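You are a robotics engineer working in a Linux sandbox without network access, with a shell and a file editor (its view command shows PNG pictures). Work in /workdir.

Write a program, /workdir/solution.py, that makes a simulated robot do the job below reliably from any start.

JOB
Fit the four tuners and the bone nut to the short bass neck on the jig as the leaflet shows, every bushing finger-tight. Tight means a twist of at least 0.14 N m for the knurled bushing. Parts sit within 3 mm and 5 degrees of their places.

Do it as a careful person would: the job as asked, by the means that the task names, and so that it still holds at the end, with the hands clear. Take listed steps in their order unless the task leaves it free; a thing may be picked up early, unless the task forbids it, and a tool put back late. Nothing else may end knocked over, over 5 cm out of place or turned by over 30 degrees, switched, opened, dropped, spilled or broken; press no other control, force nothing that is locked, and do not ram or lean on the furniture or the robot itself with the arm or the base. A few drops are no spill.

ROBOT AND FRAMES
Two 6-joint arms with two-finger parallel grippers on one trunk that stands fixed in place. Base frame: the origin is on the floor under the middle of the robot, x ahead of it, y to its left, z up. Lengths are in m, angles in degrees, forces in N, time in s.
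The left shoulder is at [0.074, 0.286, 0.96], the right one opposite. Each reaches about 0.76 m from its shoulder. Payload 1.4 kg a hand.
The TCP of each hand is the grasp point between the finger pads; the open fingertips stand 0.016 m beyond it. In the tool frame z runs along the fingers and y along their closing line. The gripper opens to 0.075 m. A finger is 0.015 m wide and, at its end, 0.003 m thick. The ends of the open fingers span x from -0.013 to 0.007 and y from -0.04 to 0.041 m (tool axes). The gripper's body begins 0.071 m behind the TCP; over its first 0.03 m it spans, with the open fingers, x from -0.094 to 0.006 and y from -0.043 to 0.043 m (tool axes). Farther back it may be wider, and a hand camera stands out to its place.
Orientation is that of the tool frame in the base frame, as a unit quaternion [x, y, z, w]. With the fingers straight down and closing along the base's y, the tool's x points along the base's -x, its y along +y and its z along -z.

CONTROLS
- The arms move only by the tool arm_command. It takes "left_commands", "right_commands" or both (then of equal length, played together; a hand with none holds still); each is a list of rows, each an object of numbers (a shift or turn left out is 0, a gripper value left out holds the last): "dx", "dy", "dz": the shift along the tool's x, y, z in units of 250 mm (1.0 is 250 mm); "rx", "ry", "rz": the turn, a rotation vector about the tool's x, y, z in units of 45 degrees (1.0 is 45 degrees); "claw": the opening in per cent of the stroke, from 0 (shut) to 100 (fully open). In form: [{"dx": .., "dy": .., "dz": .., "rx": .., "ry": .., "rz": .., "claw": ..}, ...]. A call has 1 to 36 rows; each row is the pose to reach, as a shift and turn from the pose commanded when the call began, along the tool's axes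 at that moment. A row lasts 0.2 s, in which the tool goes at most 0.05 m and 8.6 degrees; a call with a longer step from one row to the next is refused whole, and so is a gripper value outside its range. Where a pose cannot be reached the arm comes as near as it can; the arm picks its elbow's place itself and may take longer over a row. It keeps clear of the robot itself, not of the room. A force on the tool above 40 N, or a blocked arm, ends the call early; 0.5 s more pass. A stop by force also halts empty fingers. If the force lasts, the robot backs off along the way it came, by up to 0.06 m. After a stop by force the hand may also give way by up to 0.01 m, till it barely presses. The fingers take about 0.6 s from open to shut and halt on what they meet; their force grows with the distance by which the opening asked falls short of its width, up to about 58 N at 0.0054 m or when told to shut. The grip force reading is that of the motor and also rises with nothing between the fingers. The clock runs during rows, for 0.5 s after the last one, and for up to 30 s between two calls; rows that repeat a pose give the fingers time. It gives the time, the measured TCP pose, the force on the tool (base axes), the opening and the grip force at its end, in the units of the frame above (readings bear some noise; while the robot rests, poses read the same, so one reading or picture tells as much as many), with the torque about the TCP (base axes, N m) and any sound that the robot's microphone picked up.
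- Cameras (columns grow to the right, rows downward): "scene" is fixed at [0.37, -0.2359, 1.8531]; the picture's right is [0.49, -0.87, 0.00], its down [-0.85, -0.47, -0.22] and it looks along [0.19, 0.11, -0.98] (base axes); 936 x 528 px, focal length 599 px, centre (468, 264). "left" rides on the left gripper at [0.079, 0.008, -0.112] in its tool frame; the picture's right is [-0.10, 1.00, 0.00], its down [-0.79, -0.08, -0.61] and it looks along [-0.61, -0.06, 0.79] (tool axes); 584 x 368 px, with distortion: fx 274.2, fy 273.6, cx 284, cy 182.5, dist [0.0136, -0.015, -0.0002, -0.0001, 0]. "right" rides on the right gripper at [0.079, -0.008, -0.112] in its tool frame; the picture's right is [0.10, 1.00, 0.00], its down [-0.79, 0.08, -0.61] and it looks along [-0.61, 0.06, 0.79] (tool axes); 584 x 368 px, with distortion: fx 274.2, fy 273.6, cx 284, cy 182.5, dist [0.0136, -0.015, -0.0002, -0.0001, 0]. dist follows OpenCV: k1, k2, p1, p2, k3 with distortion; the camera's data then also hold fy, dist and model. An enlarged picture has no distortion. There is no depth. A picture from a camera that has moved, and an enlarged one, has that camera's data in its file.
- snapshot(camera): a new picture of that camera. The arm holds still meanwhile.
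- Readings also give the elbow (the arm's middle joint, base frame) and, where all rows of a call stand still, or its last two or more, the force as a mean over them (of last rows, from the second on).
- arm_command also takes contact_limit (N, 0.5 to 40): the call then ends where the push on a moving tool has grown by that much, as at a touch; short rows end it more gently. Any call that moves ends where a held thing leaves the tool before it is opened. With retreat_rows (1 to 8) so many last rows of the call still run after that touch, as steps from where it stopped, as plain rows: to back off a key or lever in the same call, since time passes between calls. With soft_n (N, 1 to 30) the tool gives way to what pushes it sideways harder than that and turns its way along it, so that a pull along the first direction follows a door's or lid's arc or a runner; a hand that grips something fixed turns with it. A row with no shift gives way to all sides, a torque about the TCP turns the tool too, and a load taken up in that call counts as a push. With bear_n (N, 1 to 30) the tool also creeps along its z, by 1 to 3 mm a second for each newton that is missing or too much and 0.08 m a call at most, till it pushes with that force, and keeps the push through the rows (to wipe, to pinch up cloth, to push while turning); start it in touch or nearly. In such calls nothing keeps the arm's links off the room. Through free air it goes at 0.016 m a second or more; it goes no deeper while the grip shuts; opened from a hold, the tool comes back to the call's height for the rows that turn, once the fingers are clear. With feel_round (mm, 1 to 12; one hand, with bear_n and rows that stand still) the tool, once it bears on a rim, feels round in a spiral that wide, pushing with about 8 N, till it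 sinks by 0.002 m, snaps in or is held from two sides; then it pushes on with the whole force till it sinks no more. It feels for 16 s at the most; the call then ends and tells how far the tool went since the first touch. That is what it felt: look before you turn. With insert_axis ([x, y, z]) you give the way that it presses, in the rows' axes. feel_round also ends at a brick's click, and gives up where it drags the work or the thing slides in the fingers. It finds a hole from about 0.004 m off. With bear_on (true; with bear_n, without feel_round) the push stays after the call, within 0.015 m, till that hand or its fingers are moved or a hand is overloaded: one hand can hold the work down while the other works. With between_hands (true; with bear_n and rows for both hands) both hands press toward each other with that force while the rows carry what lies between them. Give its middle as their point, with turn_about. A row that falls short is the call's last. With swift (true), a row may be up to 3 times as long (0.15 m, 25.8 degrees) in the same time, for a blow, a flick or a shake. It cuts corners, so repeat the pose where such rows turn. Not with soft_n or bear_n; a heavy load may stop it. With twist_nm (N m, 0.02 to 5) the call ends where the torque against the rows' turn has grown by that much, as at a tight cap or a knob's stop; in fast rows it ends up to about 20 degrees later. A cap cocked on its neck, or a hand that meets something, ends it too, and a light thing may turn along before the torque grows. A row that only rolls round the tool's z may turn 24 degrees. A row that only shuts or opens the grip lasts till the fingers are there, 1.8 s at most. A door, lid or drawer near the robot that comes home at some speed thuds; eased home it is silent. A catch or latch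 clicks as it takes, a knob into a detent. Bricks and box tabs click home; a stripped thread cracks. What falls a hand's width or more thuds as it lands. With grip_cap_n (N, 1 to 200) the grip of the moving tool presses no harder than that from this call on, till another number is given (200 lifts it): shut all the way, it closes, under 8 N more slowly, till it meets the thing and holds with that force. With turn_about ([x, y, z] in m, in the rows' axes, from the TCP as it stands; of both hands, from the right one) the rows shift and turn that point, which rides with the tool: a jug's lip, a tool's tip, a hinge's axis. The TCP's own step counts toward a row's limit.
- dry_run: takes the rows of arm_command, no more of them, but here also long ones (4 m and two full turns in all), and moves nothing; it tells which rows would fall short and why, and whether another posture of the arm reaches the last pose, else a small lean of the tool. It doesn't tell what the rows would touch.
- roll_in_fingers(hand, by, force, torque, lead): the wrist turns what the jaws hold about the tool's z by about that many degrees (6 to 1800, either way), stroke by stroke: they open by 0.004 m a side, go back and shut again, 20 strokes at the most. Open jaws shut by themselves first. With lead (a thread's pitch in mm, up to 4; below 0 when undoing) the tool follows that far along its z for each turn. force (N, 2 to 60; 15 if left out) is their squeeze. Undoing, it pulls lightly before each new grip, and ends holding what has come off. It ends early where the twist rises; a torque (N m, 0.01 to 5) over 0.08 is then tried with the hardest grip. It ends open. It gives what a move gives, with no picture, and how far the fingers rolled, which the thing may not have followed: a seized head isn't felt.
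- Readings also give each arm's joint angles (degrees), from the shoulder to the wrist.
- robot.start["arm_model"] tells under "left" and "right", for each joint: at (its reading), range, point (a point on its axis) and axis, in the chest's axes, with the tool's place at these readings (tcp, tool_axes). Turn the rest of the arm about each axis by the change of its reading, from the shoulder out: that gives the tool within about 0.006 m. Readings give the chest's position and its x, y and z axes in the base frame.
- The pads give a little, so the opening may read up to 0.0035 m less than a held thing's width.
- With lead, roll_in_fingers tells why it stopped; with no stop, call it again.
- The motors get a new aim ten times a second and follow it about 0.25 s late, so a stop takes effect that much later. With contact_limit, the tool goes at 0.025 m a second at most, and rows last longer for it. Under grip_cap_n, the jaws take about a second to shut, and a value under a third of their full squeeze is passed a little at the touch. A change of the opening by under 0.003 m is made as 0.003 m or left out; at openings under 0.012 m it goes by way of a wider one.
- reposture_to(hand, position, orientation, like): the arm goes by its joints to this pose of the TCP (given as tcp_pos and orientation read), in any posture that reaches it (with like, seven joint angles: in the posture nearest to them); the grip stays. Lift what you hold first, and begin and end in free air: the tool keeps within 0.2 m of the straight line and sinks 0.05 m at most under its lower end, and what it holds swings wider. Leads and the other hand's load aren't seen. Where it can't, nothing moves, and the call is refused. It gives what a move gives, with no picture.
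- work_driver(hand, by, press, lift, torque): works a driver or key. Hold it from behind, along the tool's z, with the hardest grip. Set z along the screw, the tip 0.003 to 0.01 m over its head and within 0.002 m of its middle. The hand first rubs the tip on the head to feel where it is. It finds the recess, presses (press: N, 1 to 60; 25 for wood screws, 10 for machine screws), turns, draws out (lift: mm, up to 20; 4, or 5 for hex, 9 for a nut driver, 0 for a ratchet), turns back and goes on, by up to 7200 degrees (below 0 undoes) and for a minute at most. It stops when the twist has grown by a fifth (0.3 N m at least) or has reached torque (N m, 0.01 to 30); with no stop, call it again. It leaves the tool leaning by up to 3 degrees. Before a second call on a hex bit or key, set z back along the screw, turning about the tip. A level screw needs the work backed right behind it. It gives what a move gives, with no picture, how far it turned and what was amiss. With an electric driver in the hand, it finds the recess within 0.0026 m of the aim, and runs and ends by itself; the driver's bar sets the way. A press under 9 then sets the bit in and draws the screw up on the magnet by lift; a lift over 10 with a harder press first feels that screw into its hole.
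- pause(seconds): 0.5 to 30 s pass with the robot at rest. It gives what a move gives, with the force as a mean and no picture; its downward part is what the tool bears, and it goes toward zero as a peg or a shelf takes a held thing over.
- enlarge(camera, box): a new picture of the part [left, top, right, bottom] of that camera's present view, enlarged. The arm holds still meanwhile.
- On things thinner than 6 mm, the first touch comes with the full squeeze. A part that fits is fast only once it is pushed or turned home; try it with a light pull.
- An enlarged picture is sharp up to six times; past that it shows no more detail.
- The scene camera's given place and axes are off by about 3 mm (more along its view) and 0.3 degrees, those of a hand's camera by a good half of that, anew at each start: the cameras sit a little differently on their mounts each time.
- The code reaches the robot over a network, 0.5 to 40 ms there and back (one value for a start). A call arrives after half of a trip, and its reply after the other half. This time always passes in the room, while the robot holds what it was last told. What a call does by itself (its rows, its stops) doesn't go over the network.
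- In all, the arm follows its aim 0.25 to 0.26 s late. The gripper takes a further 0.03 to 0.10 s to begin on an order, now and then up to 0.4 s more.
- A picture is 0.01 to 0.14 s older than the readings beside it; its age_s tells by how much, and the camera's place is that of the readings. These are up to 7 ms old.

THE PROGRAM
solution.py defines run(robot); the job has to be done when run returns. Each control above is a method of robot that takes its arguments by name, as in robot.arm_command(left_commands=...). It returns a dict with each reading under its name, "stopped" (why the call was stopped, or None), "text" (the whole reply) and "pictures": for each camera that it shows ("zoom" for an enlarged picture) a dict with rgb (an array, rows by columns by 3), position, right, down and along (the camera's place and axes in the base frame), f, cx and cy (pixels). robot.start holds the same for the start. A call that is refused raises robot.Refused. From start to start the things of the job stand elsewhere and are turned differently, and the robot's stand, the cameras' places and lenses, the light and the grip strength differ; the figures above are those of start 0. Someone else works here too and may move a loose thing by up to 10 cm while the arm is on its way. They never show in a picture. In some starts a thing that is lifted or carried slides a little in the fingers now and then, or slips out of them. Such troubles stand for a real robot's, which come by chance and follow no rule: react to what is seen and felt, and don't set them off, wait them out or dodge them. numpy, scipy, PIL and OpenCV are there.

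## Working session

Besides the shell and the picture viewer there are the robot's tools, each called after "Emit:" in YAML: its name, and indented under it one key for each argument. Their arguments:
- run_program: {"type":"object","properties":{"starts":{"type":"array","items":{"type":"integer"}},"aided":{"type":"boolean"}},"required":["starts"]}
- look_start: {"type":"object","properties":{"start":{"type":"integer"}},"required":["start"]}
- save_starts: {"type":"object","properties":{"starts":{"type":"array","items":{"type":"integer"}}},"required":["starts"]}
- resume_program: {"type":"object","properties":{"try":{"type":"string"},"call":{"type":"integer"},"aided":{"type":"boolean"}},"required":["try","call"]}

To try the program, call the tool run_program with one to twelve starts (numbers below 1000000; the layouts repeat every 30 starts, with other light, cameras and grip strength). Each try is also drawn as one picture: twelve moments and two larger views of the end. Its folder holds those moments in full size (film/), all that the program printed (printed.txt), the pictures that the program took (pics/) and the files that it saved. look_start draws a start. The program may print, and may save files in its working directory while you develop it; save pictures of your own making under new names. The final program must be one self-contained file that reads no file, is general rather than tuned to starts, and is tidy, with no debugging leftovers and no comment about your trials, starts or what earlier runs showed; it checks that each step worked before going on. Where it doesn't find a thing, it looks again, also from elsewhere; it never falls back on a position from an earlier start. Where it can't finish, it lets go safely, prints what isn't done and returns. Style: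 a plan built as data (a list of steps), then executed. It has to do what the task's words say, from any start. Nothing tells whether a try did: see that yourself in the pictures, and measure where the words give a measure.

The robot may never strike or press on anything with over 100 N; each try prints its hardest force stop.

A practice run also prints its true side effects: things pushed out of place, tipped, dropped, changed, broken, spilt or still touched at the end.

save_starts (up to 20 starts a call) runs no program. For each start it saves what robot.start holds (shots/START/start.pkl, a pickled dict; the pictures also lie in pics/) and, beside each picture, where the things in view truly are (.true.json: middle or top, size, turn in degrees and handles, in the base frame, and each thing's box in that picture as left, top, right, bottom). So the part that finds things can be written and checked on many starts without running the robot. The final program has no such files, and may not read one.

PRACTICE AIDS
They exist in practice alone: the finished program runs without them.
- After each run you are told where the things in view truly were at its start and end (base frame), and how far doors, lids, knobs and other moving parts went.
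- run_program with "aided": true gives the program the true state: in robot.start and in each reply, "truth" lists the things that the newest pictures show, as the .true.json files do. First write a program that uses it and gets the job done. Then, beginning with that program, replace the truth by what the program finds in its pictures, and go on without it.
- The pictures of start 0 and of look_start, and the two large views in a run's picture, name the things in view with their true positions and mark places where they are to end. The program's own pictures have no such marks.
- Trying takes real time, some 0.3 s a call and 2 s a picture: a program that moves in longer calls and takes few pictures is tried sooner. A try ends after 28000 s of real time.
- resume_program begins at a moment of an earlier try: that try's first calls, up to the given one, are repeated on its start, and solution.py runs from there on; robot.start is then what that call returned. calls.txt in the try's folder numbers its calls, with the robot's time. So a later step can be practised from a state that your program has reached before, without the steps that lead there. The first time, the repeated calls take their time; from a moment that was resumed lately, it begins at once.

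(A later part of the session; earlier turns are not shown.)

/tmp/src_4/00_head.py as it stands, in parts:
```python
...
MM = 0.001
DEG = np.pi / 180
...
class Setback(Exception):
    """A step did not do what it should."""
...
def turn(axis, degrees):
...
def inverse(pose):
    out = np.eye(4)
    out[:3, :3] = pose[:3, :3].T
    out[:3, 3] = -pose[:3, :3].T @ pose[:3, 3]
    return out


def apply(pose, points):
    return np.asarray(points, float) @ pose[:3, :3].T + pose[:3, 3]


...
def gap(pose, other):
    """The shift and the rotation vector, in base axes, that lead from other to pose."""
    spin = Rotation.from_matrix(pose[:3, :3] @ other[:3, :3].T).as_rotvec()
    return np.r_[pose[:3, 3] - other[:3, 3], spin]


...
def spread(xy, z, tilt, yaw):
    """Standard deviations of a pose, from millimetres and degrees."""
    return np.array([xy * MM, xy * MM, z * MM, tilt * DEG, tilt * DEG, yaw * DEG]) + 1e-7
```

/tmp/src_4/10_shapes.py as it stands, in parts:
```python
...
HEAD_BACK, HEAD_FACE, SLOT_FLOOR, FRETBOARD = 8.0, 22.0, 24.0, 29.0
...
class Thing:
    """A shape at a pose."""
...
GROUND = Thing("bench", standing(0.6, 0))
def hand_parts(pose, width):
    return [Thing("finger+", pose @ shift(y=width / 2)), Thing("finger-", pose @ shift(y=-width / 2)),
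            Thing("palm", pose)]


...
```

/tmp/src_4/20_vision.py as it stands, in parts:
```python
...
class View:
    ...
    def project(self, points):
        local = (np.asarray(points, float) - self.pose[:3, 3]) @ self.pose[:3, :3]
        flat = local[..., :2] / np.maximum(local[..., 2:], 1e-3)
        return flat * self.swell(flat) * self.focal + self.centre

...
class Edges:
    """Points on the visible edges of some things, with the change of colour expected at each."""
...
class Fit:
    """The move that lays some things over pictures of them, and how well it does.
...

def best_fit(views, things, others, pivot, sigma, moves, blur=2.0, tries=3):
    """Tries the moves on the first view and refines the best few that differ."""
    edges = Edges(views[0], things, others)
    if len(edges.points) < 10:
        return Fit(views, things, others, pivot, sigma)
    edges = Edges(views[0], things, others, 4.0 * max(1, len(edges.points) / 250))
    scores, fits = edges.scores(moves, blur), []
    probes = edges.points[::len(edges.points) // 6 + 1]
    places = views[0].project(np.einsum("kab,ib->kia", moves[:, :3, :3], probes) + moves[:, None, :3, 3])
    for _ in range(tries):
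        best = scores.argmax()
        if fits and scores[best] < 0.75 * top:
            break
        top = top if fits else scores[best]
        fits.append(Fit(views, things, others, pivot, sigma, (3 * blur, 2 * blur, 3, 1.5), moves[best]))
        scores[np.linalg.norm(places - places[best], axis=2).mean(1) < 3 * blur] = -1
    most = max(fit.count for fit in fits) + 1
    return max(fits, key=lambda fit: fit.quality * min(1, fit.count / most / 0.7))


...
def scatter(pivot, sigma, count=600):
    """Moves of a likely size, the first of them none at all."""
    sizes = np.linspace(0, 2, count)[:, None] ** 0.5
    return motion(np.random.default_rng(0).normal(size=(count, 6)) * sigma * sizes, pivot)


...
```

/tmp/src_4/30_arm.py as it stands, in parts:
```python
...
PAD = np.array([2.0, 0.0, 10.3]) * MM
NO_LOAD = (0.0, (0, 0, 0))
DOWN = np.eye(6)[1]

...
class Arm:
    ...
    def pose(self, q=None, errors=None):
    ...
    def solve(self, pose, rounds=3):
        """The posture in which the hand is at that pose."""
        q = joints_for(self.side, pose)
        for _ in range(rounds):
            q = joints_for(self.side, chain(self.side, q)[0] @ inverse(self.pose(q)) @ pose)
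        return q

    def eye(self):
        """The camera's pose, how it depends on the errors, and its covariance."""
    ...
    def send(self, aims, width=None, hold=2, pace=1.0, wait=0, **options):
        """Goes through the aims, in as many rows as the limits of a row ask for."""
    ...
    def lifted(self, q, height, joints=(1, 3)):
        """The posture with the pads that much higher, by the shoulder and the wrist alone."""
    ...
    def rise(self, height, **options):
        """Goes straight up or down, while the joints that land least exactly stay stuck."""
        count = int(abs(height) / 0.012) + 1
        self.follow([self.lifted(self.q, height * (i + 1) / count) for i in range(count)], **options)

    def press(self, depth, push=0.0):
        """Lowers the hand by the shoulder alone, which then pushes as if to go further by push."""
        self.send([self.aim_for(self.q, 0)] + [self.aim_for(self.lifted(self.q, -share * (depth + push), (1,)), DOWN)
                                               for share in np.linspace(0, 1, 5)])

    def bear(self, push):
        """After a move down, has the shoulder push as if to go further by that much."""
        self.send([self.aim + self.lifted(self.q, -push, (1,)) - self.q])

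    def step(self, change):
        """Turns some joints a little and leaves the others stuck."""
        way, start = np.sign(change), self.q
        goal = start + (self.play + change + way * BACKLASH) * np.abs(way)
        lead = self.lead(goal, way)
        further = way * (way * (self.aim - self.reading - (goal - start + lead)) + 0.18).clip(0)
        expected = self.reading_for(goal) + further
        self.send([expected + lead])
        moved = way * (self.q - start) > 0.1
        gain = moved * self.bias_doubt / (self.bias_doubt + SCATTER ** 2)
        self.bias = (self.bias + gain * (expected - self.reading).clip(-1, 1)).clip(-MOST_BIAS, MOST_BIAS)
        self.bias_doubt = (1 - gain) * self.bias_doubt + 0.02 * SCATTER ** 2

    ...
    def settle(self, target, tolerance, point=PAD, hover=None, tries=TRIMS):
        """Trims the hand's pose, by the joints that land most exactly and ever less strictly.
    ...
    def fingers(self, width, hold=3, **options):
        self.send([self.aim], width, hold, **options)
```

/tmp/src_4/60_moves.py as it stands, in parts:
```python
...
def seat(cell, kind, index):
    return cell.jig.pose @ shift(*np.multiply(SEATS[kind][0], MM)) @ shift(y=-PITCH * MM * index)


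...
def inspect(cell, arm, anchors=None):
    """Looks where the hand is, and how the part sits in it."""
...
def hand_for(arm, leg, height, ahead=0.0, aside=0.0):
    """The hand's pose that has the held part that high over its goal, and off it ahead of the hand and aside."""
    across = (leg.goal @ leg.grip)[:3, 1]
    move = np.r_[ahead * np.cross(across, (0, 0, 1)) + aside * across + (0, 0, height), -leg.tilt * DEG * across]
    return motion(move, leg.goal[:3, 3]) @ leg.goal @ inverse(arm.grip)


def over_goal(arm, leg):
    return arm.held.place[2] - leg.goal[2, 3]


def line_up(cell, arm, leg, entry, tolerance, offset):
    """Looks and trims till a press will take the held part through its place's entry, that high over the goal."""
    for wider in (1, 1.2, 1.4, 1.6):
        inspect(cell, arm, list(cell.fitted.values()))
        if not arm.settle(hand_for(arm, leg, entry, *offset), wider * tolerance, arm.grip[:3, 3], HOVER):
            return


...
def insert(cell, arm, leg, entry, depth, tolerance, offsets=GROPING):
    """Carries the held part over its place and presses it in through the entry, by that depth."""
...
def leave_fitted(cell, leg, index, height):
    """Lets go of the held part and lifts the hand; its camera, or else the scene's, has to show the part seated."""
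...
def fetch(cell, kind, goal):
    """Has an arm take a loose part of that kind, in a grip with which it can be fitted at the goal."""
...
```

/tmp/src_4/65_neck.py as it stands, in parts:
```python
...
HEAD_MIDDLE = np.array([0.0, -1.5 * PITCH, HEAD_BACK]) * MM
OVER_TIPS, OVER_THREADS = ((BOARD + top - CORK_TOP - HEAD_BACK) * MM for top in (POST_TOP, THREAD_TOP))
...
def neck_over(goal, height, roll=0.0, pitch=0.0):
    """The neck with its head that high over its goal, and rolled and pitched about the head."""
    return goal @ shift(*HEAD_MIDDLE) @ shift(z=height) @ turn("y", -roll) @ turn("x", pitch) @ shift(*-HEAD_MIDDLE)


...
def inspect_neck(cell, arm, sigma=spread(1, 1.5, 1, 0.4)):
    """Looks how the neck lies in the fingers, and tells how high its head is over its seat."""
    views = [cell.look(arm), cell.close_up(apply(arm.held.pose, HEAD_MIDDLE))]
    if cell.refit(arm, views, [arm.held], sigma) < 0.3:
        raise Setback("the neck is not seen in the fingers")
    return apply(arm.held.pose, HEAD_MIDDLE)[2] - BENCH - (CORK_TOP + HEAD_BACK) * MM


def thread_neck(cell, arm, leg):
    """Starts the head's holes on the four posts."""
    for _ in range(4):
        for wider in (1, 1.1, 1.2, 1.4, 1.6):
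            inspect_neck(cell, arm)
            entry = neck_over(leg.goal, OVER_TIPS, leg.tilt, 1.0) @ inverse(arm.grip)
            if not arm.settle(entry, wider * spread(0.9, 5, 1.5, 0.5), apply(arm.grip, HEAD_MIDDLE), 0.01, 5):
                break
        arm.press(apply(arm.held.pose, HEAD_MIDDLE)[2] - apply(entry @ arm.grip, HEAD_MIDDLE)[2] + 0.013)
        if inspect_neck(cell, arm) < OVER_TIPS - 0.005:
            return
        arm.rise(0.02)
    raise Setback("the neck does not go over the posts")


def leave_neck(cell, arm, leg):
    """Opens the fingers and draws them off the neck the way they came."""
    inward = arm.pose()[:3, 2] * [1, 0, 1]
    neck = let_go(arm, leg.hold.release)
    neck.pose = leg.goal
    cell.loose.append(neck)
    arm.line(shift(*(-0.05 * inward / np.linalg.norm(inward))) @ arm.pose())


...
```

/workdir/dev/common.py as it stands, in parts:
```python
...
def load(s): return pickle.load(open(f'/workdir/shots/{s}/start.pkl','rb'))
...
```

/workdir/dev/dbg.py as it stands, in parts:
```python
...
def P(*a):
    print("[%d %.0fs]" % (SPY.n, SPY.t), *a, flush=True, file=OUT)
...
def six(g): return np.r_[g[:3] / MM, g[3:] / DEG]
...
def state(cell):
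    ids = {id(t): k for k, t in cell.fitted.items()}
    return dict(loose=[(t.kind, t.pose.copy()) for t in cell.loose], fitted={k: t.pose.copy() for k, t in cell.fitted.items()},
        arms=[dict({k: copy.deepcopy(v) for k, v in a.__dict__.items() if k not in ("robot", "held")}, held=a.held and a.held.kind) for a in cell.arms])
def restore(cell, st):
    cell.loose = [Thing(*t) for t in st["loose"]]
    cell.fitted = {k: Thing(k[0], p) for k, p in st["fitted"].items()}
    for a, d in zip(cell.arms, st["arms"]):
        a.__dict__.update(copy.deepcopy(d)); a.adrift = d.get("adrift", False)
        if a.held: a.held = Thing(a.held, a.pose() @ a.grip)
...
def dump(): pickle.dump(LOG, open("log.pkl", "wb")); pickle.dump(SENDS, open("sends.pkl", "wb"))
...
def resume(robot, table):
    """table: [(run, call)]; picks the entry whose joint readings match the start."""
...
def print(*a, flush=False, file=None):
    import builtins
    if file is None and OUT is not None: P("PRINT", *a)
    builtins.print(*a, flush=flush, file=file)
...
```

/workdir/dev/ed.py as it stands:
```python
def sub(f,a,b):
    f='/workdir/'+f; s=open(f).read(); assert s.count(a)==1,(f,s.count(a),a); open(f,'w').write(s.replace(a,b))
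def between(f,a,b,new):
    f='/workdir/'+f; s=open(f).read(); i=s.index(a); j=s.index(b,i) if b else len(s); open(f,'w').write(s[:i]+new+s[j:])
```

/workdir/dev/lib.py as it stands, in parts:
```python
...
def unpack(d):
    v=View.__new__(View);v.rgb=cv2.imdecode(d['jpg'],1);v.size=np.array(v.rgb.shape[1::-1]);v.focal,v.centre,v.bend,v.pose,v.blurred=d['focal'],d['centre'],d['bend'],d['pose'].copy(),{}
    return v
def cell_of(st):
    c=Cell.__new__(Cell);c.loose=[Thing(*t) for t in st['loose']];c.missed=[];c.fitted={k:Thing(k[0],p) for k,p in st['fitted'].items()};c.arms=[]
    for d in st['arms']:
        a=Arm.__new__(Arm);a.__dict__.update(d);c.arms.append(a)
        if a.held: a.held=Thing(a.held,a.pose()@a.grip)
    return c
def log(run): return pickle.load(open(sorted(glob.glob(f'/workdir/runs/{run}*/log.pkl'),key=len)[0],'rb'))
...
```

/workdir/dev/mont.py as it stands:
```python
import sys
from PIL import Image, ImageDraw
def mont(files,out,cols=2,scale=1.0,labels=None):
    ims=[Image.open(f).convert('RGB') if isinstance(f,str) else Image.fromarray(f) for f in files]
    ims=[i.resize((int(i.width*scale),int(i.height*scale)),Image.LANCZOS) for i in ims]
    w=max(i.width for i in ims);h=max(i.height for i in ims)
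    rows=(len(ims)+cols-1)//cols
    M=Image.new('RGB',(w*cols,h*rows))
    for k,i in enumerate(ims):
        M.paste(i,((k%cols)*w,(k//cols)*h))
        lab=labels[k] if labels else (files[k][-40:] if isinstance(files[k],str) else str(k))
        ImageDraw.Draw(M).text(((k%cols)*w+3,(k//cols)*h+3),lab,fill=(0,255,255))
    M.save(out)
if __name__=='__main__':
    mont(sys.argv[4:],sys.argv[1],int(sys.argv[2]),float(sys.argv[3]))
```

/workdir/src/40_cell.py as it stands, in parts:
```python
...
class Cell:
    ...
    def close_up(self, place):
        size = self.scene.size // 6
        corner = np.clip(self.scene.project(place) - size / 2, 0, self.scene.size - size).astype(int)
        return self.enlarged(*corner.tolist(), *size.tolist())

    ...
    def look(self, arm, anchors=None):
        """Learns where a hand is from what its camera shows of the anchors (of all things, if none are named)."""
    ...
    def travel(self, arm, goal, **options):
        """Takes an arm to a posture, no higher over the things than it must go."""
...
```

View /tmp/a75.png

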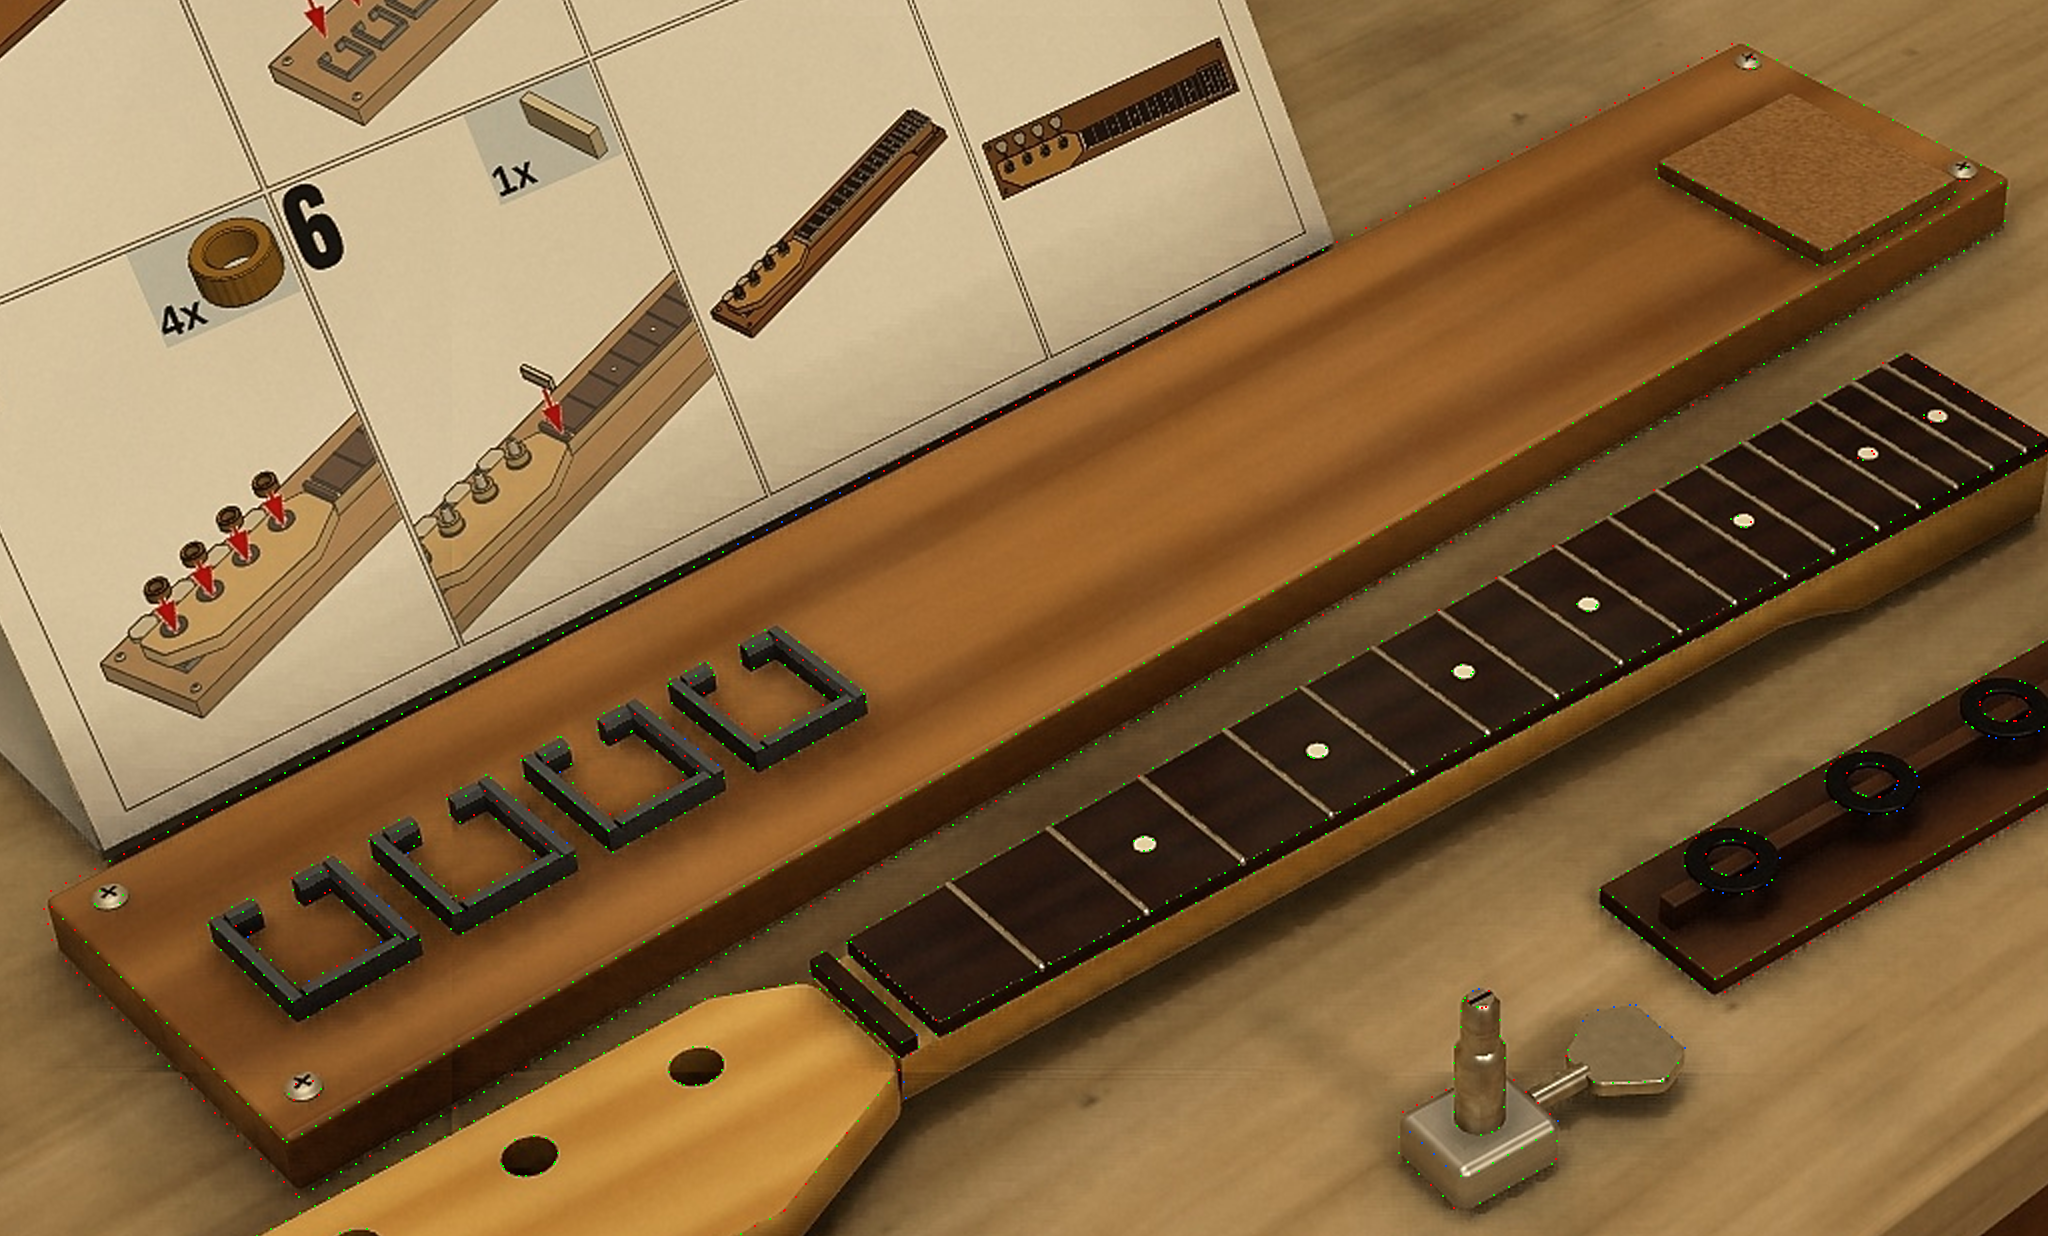

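```bash
cd /workdir/dev; cat > t107.py <<'E'
from lib import *
def bf(views, things, others, pivot, sigma, moves, blur=2.0, tries=3, mode=0):
    sets=[e for e in (Edges(v,things,others) for v in views) if len(e.points)>=10]
    sets=[Edges(e.view,things,others,4.0*max(1,len(e.points)/250)) for e in sets]
    if mode==0: sets=sets[:1]
    scores=sum(e.scores(moves,blur) for e in sets); fits=[]; edges=sets[-1]
    probes = edges.points[::len(edges.points) // 6 + 1]
    places = edges.view.project(np.einsum("kab,ib->kia", moves[:, :3, :3], probes) + moves[:, None, :3, 3])
    for _ in range(tries):
        best = scores.argmax()
        if fits and scores[best] < 0.75 * top: break
        top = top if fits else scores[best]
        fits.append(Fit(views, things, others, pivot, sigma, (3 * blur, 2 * blur, 3, 1.5), moves[best]))
        scores[np.linalg.norm(places - places[best], axis=2).mean(1) < 3 * blur] = -1
    most = max(fit.count for fit in fits) + 1
    return max(fits, key=lambda fit: fit.quality * min(1, fit.count / most / 0.7))
R=[]
for d in sorted(sum((glob.glob('/workdir/runs/%s*/log.pkl'%a) for a in sys.argv[2:]),[]))[int(sys.argv[1])::2]:
    L=pickle.load(open(d,'rb')); k=0
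    for i,e in enumerate(L):
        if e['tag']!='zoom': continue
        c=cell_of(e['state']); a=[a for a in c.arms if a.held]
        if not a or a[0].held.kind!='neck': k=0; continue
        k+=1
        a=a[0]; z=unpack(e['view']); h=unpack(L[i-1]['view']); h.pose=a.pose()@a.mount
        oth=c.things+hand_parts(a.pose(),a.width)+[GROUND]; piv=apply(a.pose(),PAD)
        sg=spread(2,3,3,1) if k<=2 else spread(1,1.5,1,0.4)
        q=[bf([h,z],[a.held],oth,piv,sg,scatter(piv,sg),b,3,m).quality for b,m in((2,0),(2,1),(4,0),(4,1),(6,1))]
        R.append(q)
        if min(q)<max(q)-0.1: print(d.split('/')[3],e['n'],k,np.array(q),flush=True)
R=np.array(R); print(len(R),(R<R.max(1,keepdims=True)-0.1).sum(0),R.mean(0))
E
(timeout 560 python t107.py 0 042 > /tmp/o0 &  timeout 560 python t107.py 1 042 > /tmp/o1; wait); cat /tmp/o0 /tmp/o1
```

```text
042_start46 207 9 [0.86 0.86 0.29 0.85 0.85]
042_start76 211 2 [0.49 0.71 0.71 0.71 0.71]
46 [1 0 1 0 0] [0.67 0.67 0.66 0.68 0.67]
042_start44 143 1 [0.18 0.72 0.17 0.71 0.71]
042_start44 340 1 [0.18 0.74 0.73 0.73 0.73]
042_start44 380 2 [0.73 0.73 0.3  0.73 0.73]
72 [2 0 2 0 0] [0.73 0.75 0.74 0.75 0.75]
```

```bash
cd /workdir; python - <<'E'
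import sys; sys.path.insert(0,'dev')
from ed import *
between('src/20_vision.py','def best_fit','    for _ in range(tries)','''def best_fit(views, things, others, pivot, sigma, moves, blur=2.0, tries=3):
    """Tries the moves on the views and refines the best few that differ."""
    counts = {view: len(Edges(view, things, others).points) for view in views}
    sets = [Edges(view, things, others, 4.0 * max(1, count / 250)) for view, count in counts.items() if count >= 10]
    if not sets:
        return Fit(views, things, others, pivot, sigma)
    scores, fits = sum(edges.scores(moves, blur) for edges in sets), []
    probes = sets[-1].points[::len(sets[-1].points) // 6 + 1]
    places = sets[-1].view.project(np.einsum("kab,ib->kia", moves[:, :3, :3], probes) + moves[:, None, :3, 3])
''')
sub('src/65_neck.py','''    views = [cell.look(arm), cell.close_up(apply(arm.held.pose, HEAD_MIDDLE))]
''','''    views = [cell.look(arm, list(cell.fitted.values())), cell.close_up(apply(arm.held.pose, HEAD_MIDDLE))]
''')
E
sed -n '/STEP the neck/,/STEP washer 1/p' runs/042_start18/log.txt | cut -c1-200 | grep -E "LEG|head|press|look" | head -60
```

```text
[156 225s] LEG neck left y -270 cant 26 lean -35 roll 10 width 42.0 cost 6.0 cpu 2.2
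[158 236s] look l [-2.5 -1.6  1.1 -0.1 -0.  -0.1] q 0.78 n 519 cpu 0.2 el 94/85 c 28
[161 239s] look l [ 0.9  0.7 -0.1  0.  -0.1 -0. ] q 0.84 n 477 cpu 0.2 el 87/77 c 28
[167 247s] look l [ 0.1  0.4 -0.7  0.1 -0.1 -0. ] q 0.83 n 234 cpu 0.1 el 87/77 c 28
[168 247s]   head [-88.5  13.1   2.6  -0.8  -1.   -3.2] w 43.4 F [1.6, -0.9, -2.7] lag [ 0.1 -0.9 -0.3 -2.4 -1.2 -0.2]
[170 250s] look l [ 0.2  0.1  0.2 -0.   0.   0. ] q 0.79 n 347 cpu 0.1 el 83/73 c 28
[171 250s]   head [-88.5  13.6  57.1  -0.7  -1.   -3.2] w 43.4 F [0.3, -0.3, -2.8] lag [ 0.1 -1.1 -0.7 -2.4 -0.9 -0.4]
[173 256s] look l [ 1.2 -0.3 -0.5  0.  -0.   0.1] q 0.66 n 270 cpu 0.3 el 49/30 c 28
[174 256s]   head [  4.1  -6.1  65.3   0.2 -10.8  -0.2] w 43.4 F [-1.0, 0.5, -3.2] lag [-0.1 -0.8 -0.8 -3.3 -0.7 -0.7]
[177 259s] look l [-0.1 -0.1  0.2 -0.   0.  -0. ] q 0.66 n 290 cpu 0.2 el 52/35 c 28
[178 259s]   head [  1.7  -0.8  48.2   1.3 -10.8   0.1] w 43.4 F [0.4, 0.1, -3.6] lag [-0.1 -0.9 -0.9 -3.7 -0.1 -0.8]
[179 261s]  press [ -3.4   0.5 -15.7   0.5   1.3  -0.1] of 23.2 F [-2.9, 1.9, -3.2] part [710.3 309.4  60.1]
[180 261s] look l [ 0.   0.  -0.1  0.  -0.  -0. ] q 0.64 n 264 cpu 0.3 el 52/35 c 28
[181 261s]   head [-2.   0.1 34.2  1.9 -9.2  0. ] w 43.4 F [-2.9, 1.9, -3.2] lag [-0.1  0.  -1.1 -3.8 -0.8 -0.3]
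[183 264s] look l [ 0.2 -0.   0.2 -0.   0.  -0. ] q 0.65 n 289 cpu 0.2 el 53/35 c 28
[184 264s]   head [  0.8  -0.4  59.2   1.4 -10.9   0. ] w 43.4 F [-5.3, 2.4, -3.3] lag [-0.  -0.4 -1.3 -3.3 -0.7 -0.4]
[189 269s] look l [ 0.3 -0.  -0.1  0.  -0.  -0. ] q 0.68 n 282 cpu 0.2 el 53/35 c 28
[190 269s]   head [  1.1  -0.4  47.2   1.5 -10.7   0.5] w 43.4 F [-5.5, 1.7, -3.6] lag [-0.  -1.1 -1.1 -3.8 -0.1  0.4]
[191 272s]  press [ -2.8   0.5 -14.8   0.5   1.2  -0.1] of 22.2 F [-2.6, 0.7, -2.6] part [709.9 309.9  59.9]
[192 272s] look l [ 0.   0.  -0.1  0.  -0.  -0. ] q 0.65 n 269 cpu 0.2 el 53/35 c 28
[193 272s]   head [-2.1  0.4 33.9  2.  -9.6  0.5] w 43.4 F [-2.6, 0.7, -2.6] lag [-0.1 -0.1 -0.8 -3.8 -0.7 -0.2]
[195 274s] look l [ 0.1  0.   0.1 -0.   0.  -0. ] q 0.63 n 284 cpu 0.2 el 52/35 c 28
[196 274s]   head [  1.4  -0.4  59.2   1.5 -11.    0.5] w 43.4 F [-2.4, -0.4, -2.8] lag [-0.  -0.7 -0.7 -3.4 -0.7 -0.3]
[199 277s] look l [-0.2  0.1  0.   0.   0.  -0. ] q 0.63 n 285 cpu 0.3 el 54/37 c 28
[200 277s]   head [  1.9  -1.2  49.7   0.7 -11.4   0.4] w 43.4 F [2.2, -0.6, -3.3] lag [ 0.  -1.  -0.4 -3.9 -1.5  0.1]
[201 280s]  press [ -3.5   0.9 -17.9   0.6   1.4  -0. ] of 24.7 F [-1.0, 0.7, -2.3] part [709.9 309.4  58.9]
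[202 280s] look l [-0.3 -0.  -0.   0.   0.  -0. ] q 0.66 n 265 cpu 0.3 el 54/37 c 27
[203 280s]   head [ -2.   -0.1  33.8   1.5 -10.    0.3] w 43.4 F [-1.0, 0.7, -2.3] lag [-0.1 -0.1 -1.  -3.7 -0.9 -0.2]
[205 282s] look l [ 0.2 -0.  -0.   0.  -0.   0. ] q 0.64 n 288 cpu 0.3 el 54/37 c 28
[206 282s]   head [ -0.5  -0.9  50.4   1.3 -10.7   0.3] w 43.4 F [-2.9, 0.3, -4.5] lag [-0.1 -1.4 -1.  -3.1 -0.8 -0.3]
[209 285s] look l [ 0.2  0.  -0.4  0.  -0.   0. ] q 0.66 n 287 cpu 0.3 el 54/37 c 28
[210 285s]   head [  2.3  -1.2  52.1   1.5 -12.    0.6] w 43.4 F [-2.3, 1.6, -3.3] lag [-0.1 -1.1 -0.9 -3.  -0.2 -0.4]
[211 288s]  press [ -4.    1.4 -22.1   0.7   1.7  -0.1] of 27.1 F [-2.7, 0.7, -2.3] part [709.9 310.1  58.8]
[212 288s] look l [-0.   0.1 -0.   0.   0.   0. ] q 0.63 n 248 cpu 0.2 el 54/37 c 28
[213 288s]   head [ -1.8   0.6  32.4   2.4 -10.    0.3] w 43.4 F [-2.7, 0.7, -2.3] lag [-0.1 -0.1 -0.9 -3.6 -0.8 -0.1]
```

```bash
cd /workdir; python - <<'E'
import sys; sys.path.insert(0,'dev')
from ed import *
sub('src/30_arm.py','''    def step(self, change):''','''    def sway(self, angle):
        """While the shoulder pushes, has the wrist draw the hand slowly to either side."""
        self.send([self.aim + side * angle * SIDEWAYS for side in (1, -1, 0)], pace=0.05)

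    def step(self, change):''')
sub('src/30_arm.py','DOWN = np.eye(6)[1]','DOWN, SIDEWAYS = np.eye(6)[[1, 4]]')
f='src/65_neck.py'
between(f,'def thread_neck','def leave_neck','''def thread_neck(cell, arm, leg):
    """Starts the head's holes on the four posts."""
    for _ in range(4):
        for wider in (1, 1.1, 1.2, 1.4, 1.6):
            inspect_neck(cell, arm)
            entry = neck_over(leg.goal, OVER_TIPS - 0.003, leg.tilt, 1.0) @ inverse(arm.grip)
            if not arm.settle(entry, wider * spread(0.9, 5, 1.5, 0.5), apply(arm.grip, HEAD_MIDDLE), 0.013, 5):
                break
        arm.press(apply(arm.held.pose, HEAD_MIDDLE)[2] - apply(entry @ arm.grip, HEAD_MIDDLE)[2] + 0.01)
        depth = OVER_TIPS - inspect_neck(cell, arm)
        if 0.001 < depth < 0.006:
            arm.bear(0.006)
            depth = OVER_TIPS - inspect_neck(cell, arm)
        if depth > 0.005:
            return
        arm.rise(0.02)
    raise Setback("the neck does not go over the posts")


''')
sub('dev/dbg.py','return dict(loose=','return dict(scene_error=cell.scene_error.copy(), loose=')
sub('dev/dbg.py','''    cell.loose = [Thing(*t) for t in st["loose"]]
''','''    cell.loose = [Thing(*t) for t in st["loose"]]; cell.scene_error = st.get("scene_error", np.eye(4))
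''')
sub('dev/lib.py',"c.missed=[];","c.missed=[];c.scene_error=st.get('scene_error',np.eye(4));")
E
cat > dev/e15.py <<'E'
def run(robot):
    cell = resume(robot, [("042_start17", 447)])
    try:
        depth, tolerance = (FRETBOARD - SLOT_FLOOR) * MM, np.array([1.0 * MM, 0.4 * MM, 3.5 * MM, 2 * DEG, 2 * DEG, DEG])
        arm, leg = fetch(cell, "nut", seat(cell, "nut", 0)); goal = leg.goal
        cell.travel(arm, arm.lifted(arm.solve(hand_for(arm, leg, depth)), 0.024))
        for k, (aside, yaw, angle, push) in enumerate([(1.5, 0, 2, 0), (-1.5, 0, 2, 0), (1.5, 0, 3.5, 0), (-1.5, 0, 3.5, 0), (1.5, 0, 3.5, 8), (-1.5, 0, 3.5, 8), (1, 1.2, 3.5, 0), (-1, 1.2, 3.5, 0), (1, -1.2, 3.5, 0), (-1, -1.2, 3.5, 0), (1, 2, 3.5, 0), (2.5, 0, 3.5, 0), (-2.5, 0, 3.5, 0), (1, 0, 3.5, 0)]):
            leg.goal = goal @ turn("z", yaw)
            line_up(cell, arm, leg, depth, tolerance, (1.2 * MM, aside * MM))
            arm.press(over_goal(arm, leg), 0.004)
            if push: arm.bear(push * MM)
            inspect(cell, arm, list(cell.fitted.values())); a = six(gap(arm.held.pose, goal)); q0 = arm.q
            arm.sway(angle)
            inspect(cell, arm, list(cell.fitted.values())); b = six(gap(arm.held.pose, goal))
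            P("TRIAL", aside, yaw, angle, push, a, "->", b, "dq", arm.q - q0)
            if k < 13: arm.rise(0.008 + max(depth - over_goal(arm, leg), 0))
        arm.fingers(0.012)
        leave_fitted(cell, leg, 0, 0.02)
    except Exception:
        traceback.print_exc()
    dump()
E
python dev/build.py dev/dbg.py dev/e15.py
```

```text
built 2179 lines
```

Emit:
resume_program:
  try: "042_start17"
  call: 447

```text
start 17: the program ran to its end; ended at 973 s after 196 calls; force stops 0; side effects: none; picture: runs/043_start17/film.png
truly, at the start (base frame, m): short bass neck middle [0.588, 0.102, 0.755], turned -90.0 degrees; bone nut middle [0.524, -0.084, 0.745], turned -45.0 degrees; bass tuner middle [0.445, 0.341, 0.766], turned 41.0 degrees; washer middle [0.477, 0.083, 0.756], turned -90.0 degrees; bass tuner middle [0.485, 0.485, 0.766], turned -8.0 degrees; washer middle [0.477, 0.035, 0.756], turned -90.0 degrees; bass tuner middle [0.466, 0.247, 0.766], turned -74.0 degrees; washer middle [0.477, -0.013, 0.756], turned -90.0 degrees; bass tuner middle [0.49, 0.177, 0.766], turned -114.0 degrees; washer middle [0.477, -0.061, 0.756], turned -90.0 degrees; knurled bushing middle [0.462, -0.229, 0.744], turned -159.0 degrees; knurled bushing middle [0.437, -0.277, 0.744], turned -66.0 degrees; knurled bushing middle [0.597, -0.298, 0.744], turned 34.0 degrees; knurled bushing middle [0.417, -0.087, 0.744], turned -180.0 degrees; washer rest middle [0.477, -0.017, 0.747], turned -90.0 degrees; valve middle [0.568, -0.495, 0.793], turned -90.0 degrees
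truly, at the end (base frame, m): short bass neck middle [0.691, 0.102, 0.779], turned -91.0 degrees; bone nut middle [0.7, 0.185, 0.794], turned -91.0 degrees; bass tuner middle [0.73, 0.319, 0.784], turned -91.0 degrees; washer middle [0.711, 0.365, 0.787], turned -50.0 degrees; bass tuner middle [0.73, 0.365, 0.784], turned -90.0 degrees; washer middle [0.71, 0.32, 0.787], turned -58.0 degrees; bass tuner middle [0.73, 0.23, 0.784], turned -90.0 degrees; washer middle [0.709, 0.275, 0.787], turned -61.0 degrees; bass tuner middle [0.73, 0.275, 0.784], turned -90.0 degrees; washer middle [0.709, 0.23, 0.787], turned -58.0 degrees; knurled bushing middle [0.71, 0.32, 0.798], turned -148.0 degrees; knurled bushing middle [0.71, 0.23, 0.798], turned -48.0 degrees; knurled bushing middle [0.71, 0.275, 0.798], turned 32.0 degrees; knurled bushing middle [0.71, 0.365, 0.798], turned -177.0 degrees
Traceback (most recent call last):
  File "solution.py", line 2174, in run
    leave_fitted(cell, leg, 0, 0.02)
    ~~~~~~~~~~~~^^^^^^^^^^^^^^^^^^^^
  File "solution.py", line 1591, in leave_fitted
    raise Setback(f"the {part.kind} does not sit in its place")
<run_path>.Setback: the nut does not sit in its place
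```

```bash
cd /workdir; grep -E "TRIAL|accept|ABOVE" runs/043_start17/log.txt | cut -c1-220; tail -12 runs/043_start17/log.txt | cut -c1-200
```

```text
[487 736s] TRIAL 1.5 0 2 0 [-0.2  2.2  3.6  0.7 -0.3 -0.2] -> [ 0.4 -0.2 -0.5  0.3 -0.2 -0.7] dq [-0.   0.6 -0.4 -0.2 -0.8 -0. ]
[499 752s] TRIAL -1.5 0 2 0 [ 0.8 -2.   3.7 -0.6 -0.4 -0.1] -> [ 0.7 -1.1  1.  -0.5  0.2 -0.1] dq [-0.1  0.4  0.  -0.3 -0.1 -0. ]
[514 773s] TRIAL 1.5 0 3.5 0 [ 1.7  1.4  5.3 -0.1 -1.2  0.1] -> [ 2.2 -1.2  0.9 -0.7 -1.1 -0.4] dq [ 0.   0.7 -0.3 -0.4 -0.8  0. ]
[525 790s] TRIAL -1.5 0 3.5 0 [ 0.6 -0.9  4.8 -1.4 -0.9  0.1] -> [ 0.4 -1.1  1.  -1.6 -0.6 -0.1] dq [-0.   0.4 -0.1 -0.2 -0.4 -0. ]
[538 810s] TRIAL 1.5 0 3.5 8 [ 2.5  1.7  5.1 -1.1 -1.2  0.3] -> [ 7.   0.5  5.8 -1.7 -2.1  0. ] dq [-0.1  0.4 -0.3 -1.1 -0.7  0. ]
[548 826s] TRIAL -1.5 0 3.5 8 [ 2.1 -2.2  4.9 -0.1 -1.2  0.1] -> [ 2.6 -1.5  0.9 -0.1 -1.1  0. ] dq [-0.2  0.5 -0.  -0.4 -0.2 -0.1]
[560 844s] TRIAL 1 1.2 3.5 0 [ 1.6  0.2  4.7 -0.4 -1.   1.1] -> [ 2.4 -0.7  1.1 -1.2 -0.9  0.6] dq [-0.2  0.5 -0.1 -0.5 -1.1 -0. ]
[571 861s] TRIAL -1 1.2 3.5 0 [ 1.4 -1.1  4.9 -1.9 -0.4  1.1] -> [ 2.6 -1.   1.2 -2.4 -0.4  0.8] dq [-0.2  0.6 -0.2 -0.4 -0.7  0. ]
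[582 878s] TRIAL 1 -1.2 3.5 0 [ 1.8  0.9  5.1 -1.1 -0.3 -0.8] -> [ 3.3 -3.1  5.1 -2.  -0.5 -1.6] dq [-0.   0.2 -0.2 -0.4 -1.1  0. ]
[591 892s] TRIAL -1 -1.2 3.5 0 [ 1.3 -1.1  4.5 -1.6  0.1 -1.4] -> [ 0.8 -1.   1.2 -2.1  0.5 -1.7] dq [-0.2  0.4 -0.1 -0.  -0.8  0.1]
[600 907s] TRIAL 1 2 3.5 0 [ 1.9  0.9  5.   0.1 -0.5  1.6] -> [ 3.9 -0.9  4.9 -0.5 -0.8  1.2] dq [-0.1  0.3 -0.2 -0.5 -0.6  0. ]
[615 928s] TRIAL 2.5 0 3.5 0 [ 0.9  2.4  5.1  0.9 -0.2  0.1] -> [ 1.2 -0.2  1.   0.1 -0.1 -0.5] dq [-0.   0.5 -0.  -0.5 -1.   0. ]
[625 944s] TRIAL -2.5 0 3.5 0 [ 1.3 -3.1  4.7 -1.2 -0.1 -0.6] -> [ 1.2 -1.9  1.3 -1.7  0.2 -0.9] dq [-0.2  0.4 -0.1 -0.1 -0.9  0. ]
[637 961s] TRIAL 1 0 3.5 0 [ 1.4  1.5  5.1 -1.4 -0.2 -0.3] -> [ 1.8 -0.6  1.2 -2.2  0.  -0.9] dq [-0.1  0.5 -0.1 -0.4 -1.  -0. ]
[643 973s]  accept nut [ 3.9 -0.1  0.   0.   0.  -0.1] False
[643 973s] ABOVE nut False q 0.87 n 81
[632 950s]  refit nut [-0.   0.1  0.   0.   0.   0. ] q 0.52 n 26 at [  -9.8 -178.9   58. ]
[632 950s]  settle [ 0.2 -0.3  1.   1.4  0.1  0.3]
[633 952s]  press [-0.8  0.7 -5.2  0.1  0.4  0. ] of 10.0 F [-2.9, 0.4, 2.1] part [701.5 192.5  52.8]
[634 952s] look l [ 0.1 -0.3  0.3  0.  -0.  -0. ] q 0.84 n 490 cpu 0.3 el 53/53 c 2
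[634 952s]  refit nut [-0. -0. -0.  0.  0.  0.] q 0.68 n 26 at [ -10.6 -178.5   53.1]
[637 961s] look l [ 0.2  0.   0.2 -0.  -0.   0. ] q 0.81 n 507 cpu 0.3 el 53/53 c 2
[637 961s]  refit nut [-0.  -0.   0.1 -0.   0.  -0. ] q 0.58 n 23 at [ -10.2 -180.6   49.2]
[637 961s] TRIAL 1 0 3.5 0 [ 1.4  1.5  5.1 -1.4 -0.2 -0.3] -> [ 1.8 -0.6  1.2 -2.2  0.  -0.9] dq [-0.1  0.5 -0.1 -0.4 -1.  -0. ]
[638 963s]  fingers 12.0 -> 11.8  0 N
[640 966s]  fingers 18.0 -> 17.9  0 N
[643 973s]  accept nut [ 3.9 -0.1  0.   0.   0.  -0.1] False
[643 973s] ABOVE nut False q 0.87 n 81
```

```bash
cd /workdir; cat runs/042_*/log.txt runs/03[56]_*/log.txt | grep -A1 ABOVE | python -c "
import sys,collections
L=[l.split() for l in sys.stdin]
D=collections.defaultdict(list)
for a,b in zip(L,L[1:]+[[]]):
    if len(a)>2 and a[2]=='ABOVE':
        D[a[3],a[4],b[5] if len(b)>5 and b[2]=='AUDIT' else ''].append(float(a[6]))
for k in sorted(D): print(k,len(D[k]),sorted(D[k])[:8],sorted(D[k])[-8:])
"; uptime; ps aux --sort=-%cpu | head -5
```

```text
('bushing', 'False', '') 9 [0.15, 0.16, 0.16, 0.19, 0.19, 0.19, 0.26, 0.26] [0.16, 0.16, 0.19, 0.19, 0.19, 0.26, 0.26, 0.29]
('bushing', 'False', 'empty') 32 [0.15, 0.16, 0.17, 0.18, 0.19, 0.2, 0.2, 0.2] [0.27, 0.28, 0.28, 0.28, 0.28, 0.29, 0.29, 0.31]
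('bushing', 'True', 'there') 32 [0.6, 0.61, 0.62, 0.63, 0.63, 0.63, 0.65, 0.66] [0.79, 0.81, 0.81, 0.82, 0.82, 0.84, 0.85, 0.85]
('neck', 'False', '') 5 [0.31, 0.32, 0.32, 0.34, 0.34] [0.31, 0.32, 0.32, 0.34, 0.34]
('neck', 'True', '') 14 [0.58, 0.73, 0.74, 0.8, 0.83, 0.86, 0.87, 0.88] [0.87, 0.88, 0.9, 0.9, 0.91, 0.93, 0.93, 0.94]
('nut', 'False', '') 13 [0.5, 0.51, 0.51, 0.52, 0.57, 0.87, 0.87, 0.87] [0.87, 0.87, 0.87, 0.87, 0.93, 0.93, 0.95, 0.96]
('nut', 'False', 'empty') 8 [0.33, 0.41, 0.41, 0.42, 0.44, 0.45, 0.47, 0.52] [0.33, 0.41, 0.41, 0.42, 0.44, 0.45, 0.47, 0.52]
('nut', 'True', '') 11 [0.83, 0.85, 0.89, 0.9, 0.91, 0.92, 0.94, 0.95] [0.9, 0.91, 0.92, 0.94, 0.95, 0.95, 0.96, 0.96]
('tuner', 'False', '') 11 [0.17, 0.22, 0.22, 0.27, 0.28, 0.32, 0.37, 0.37] [0.27, 0.28, 0.32, 0.37, 0.37, 0.37, 0.37, 0.37]
('tuner', 'True', 'there') 36 [0.36, 0.62, 0.62, 0.66, 0.66, 0.67, 0.68, 0.69] [0.77, 0.77, 0.77, 0.79, 0.81, 0.82, 0.84, 0.85]
('washer', 'False', '') 7 [0.14, 0.15, 0.15, 0.16, 0.17, 0.17, 0.19] [0.14, 0.15, 0.15, 0.16, 0.17, 0.17, 0.19]
('washer', 'False', 'empty') 32 [0.09, 0.11, 0.13, 0.14, 0.14, 0.16, 0.16, 0.17] [0.24, 0.24, 0.25, 0.25, 0.25, 0.26, 0.28, 0.3]
('washer', 'True', 'there') 32 [0.51, 0.78, 0.85, 0.87, 0.88, 0.88, 0.88, 0.89] [0.93, 0.94, 0.94, 0.95, 0.95, 0.95, 0.96, 0.97]
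 03:12:33 up 13:11,  0 users,  load average: 0.02, 0.06, 0.16
USER       PID %CPU %MEM    VSZ   RSS TTY      STAT START   TIME COMMAND
root      1636  0.3  0.0      0     0 ?        I    Dec25   2:46 [kdamond.0]
root         1  0.3  0.3  67272 15092 ?        S<Ll Dec25   2:51 /process_api --firecracker-init --addr 0.0.0.0:2024 --max-ws-buffer-size 32768 --block-local-connections --log-vsock-port 5002 --control-vsock-port 5001 --listen-vsock-port 2024 --tcp-readiness-only --auth-required
root     12063  0.0  0.0      0     0 ?        I    01:45   0:01 [kworker/0:1-virtio_vsock]
```

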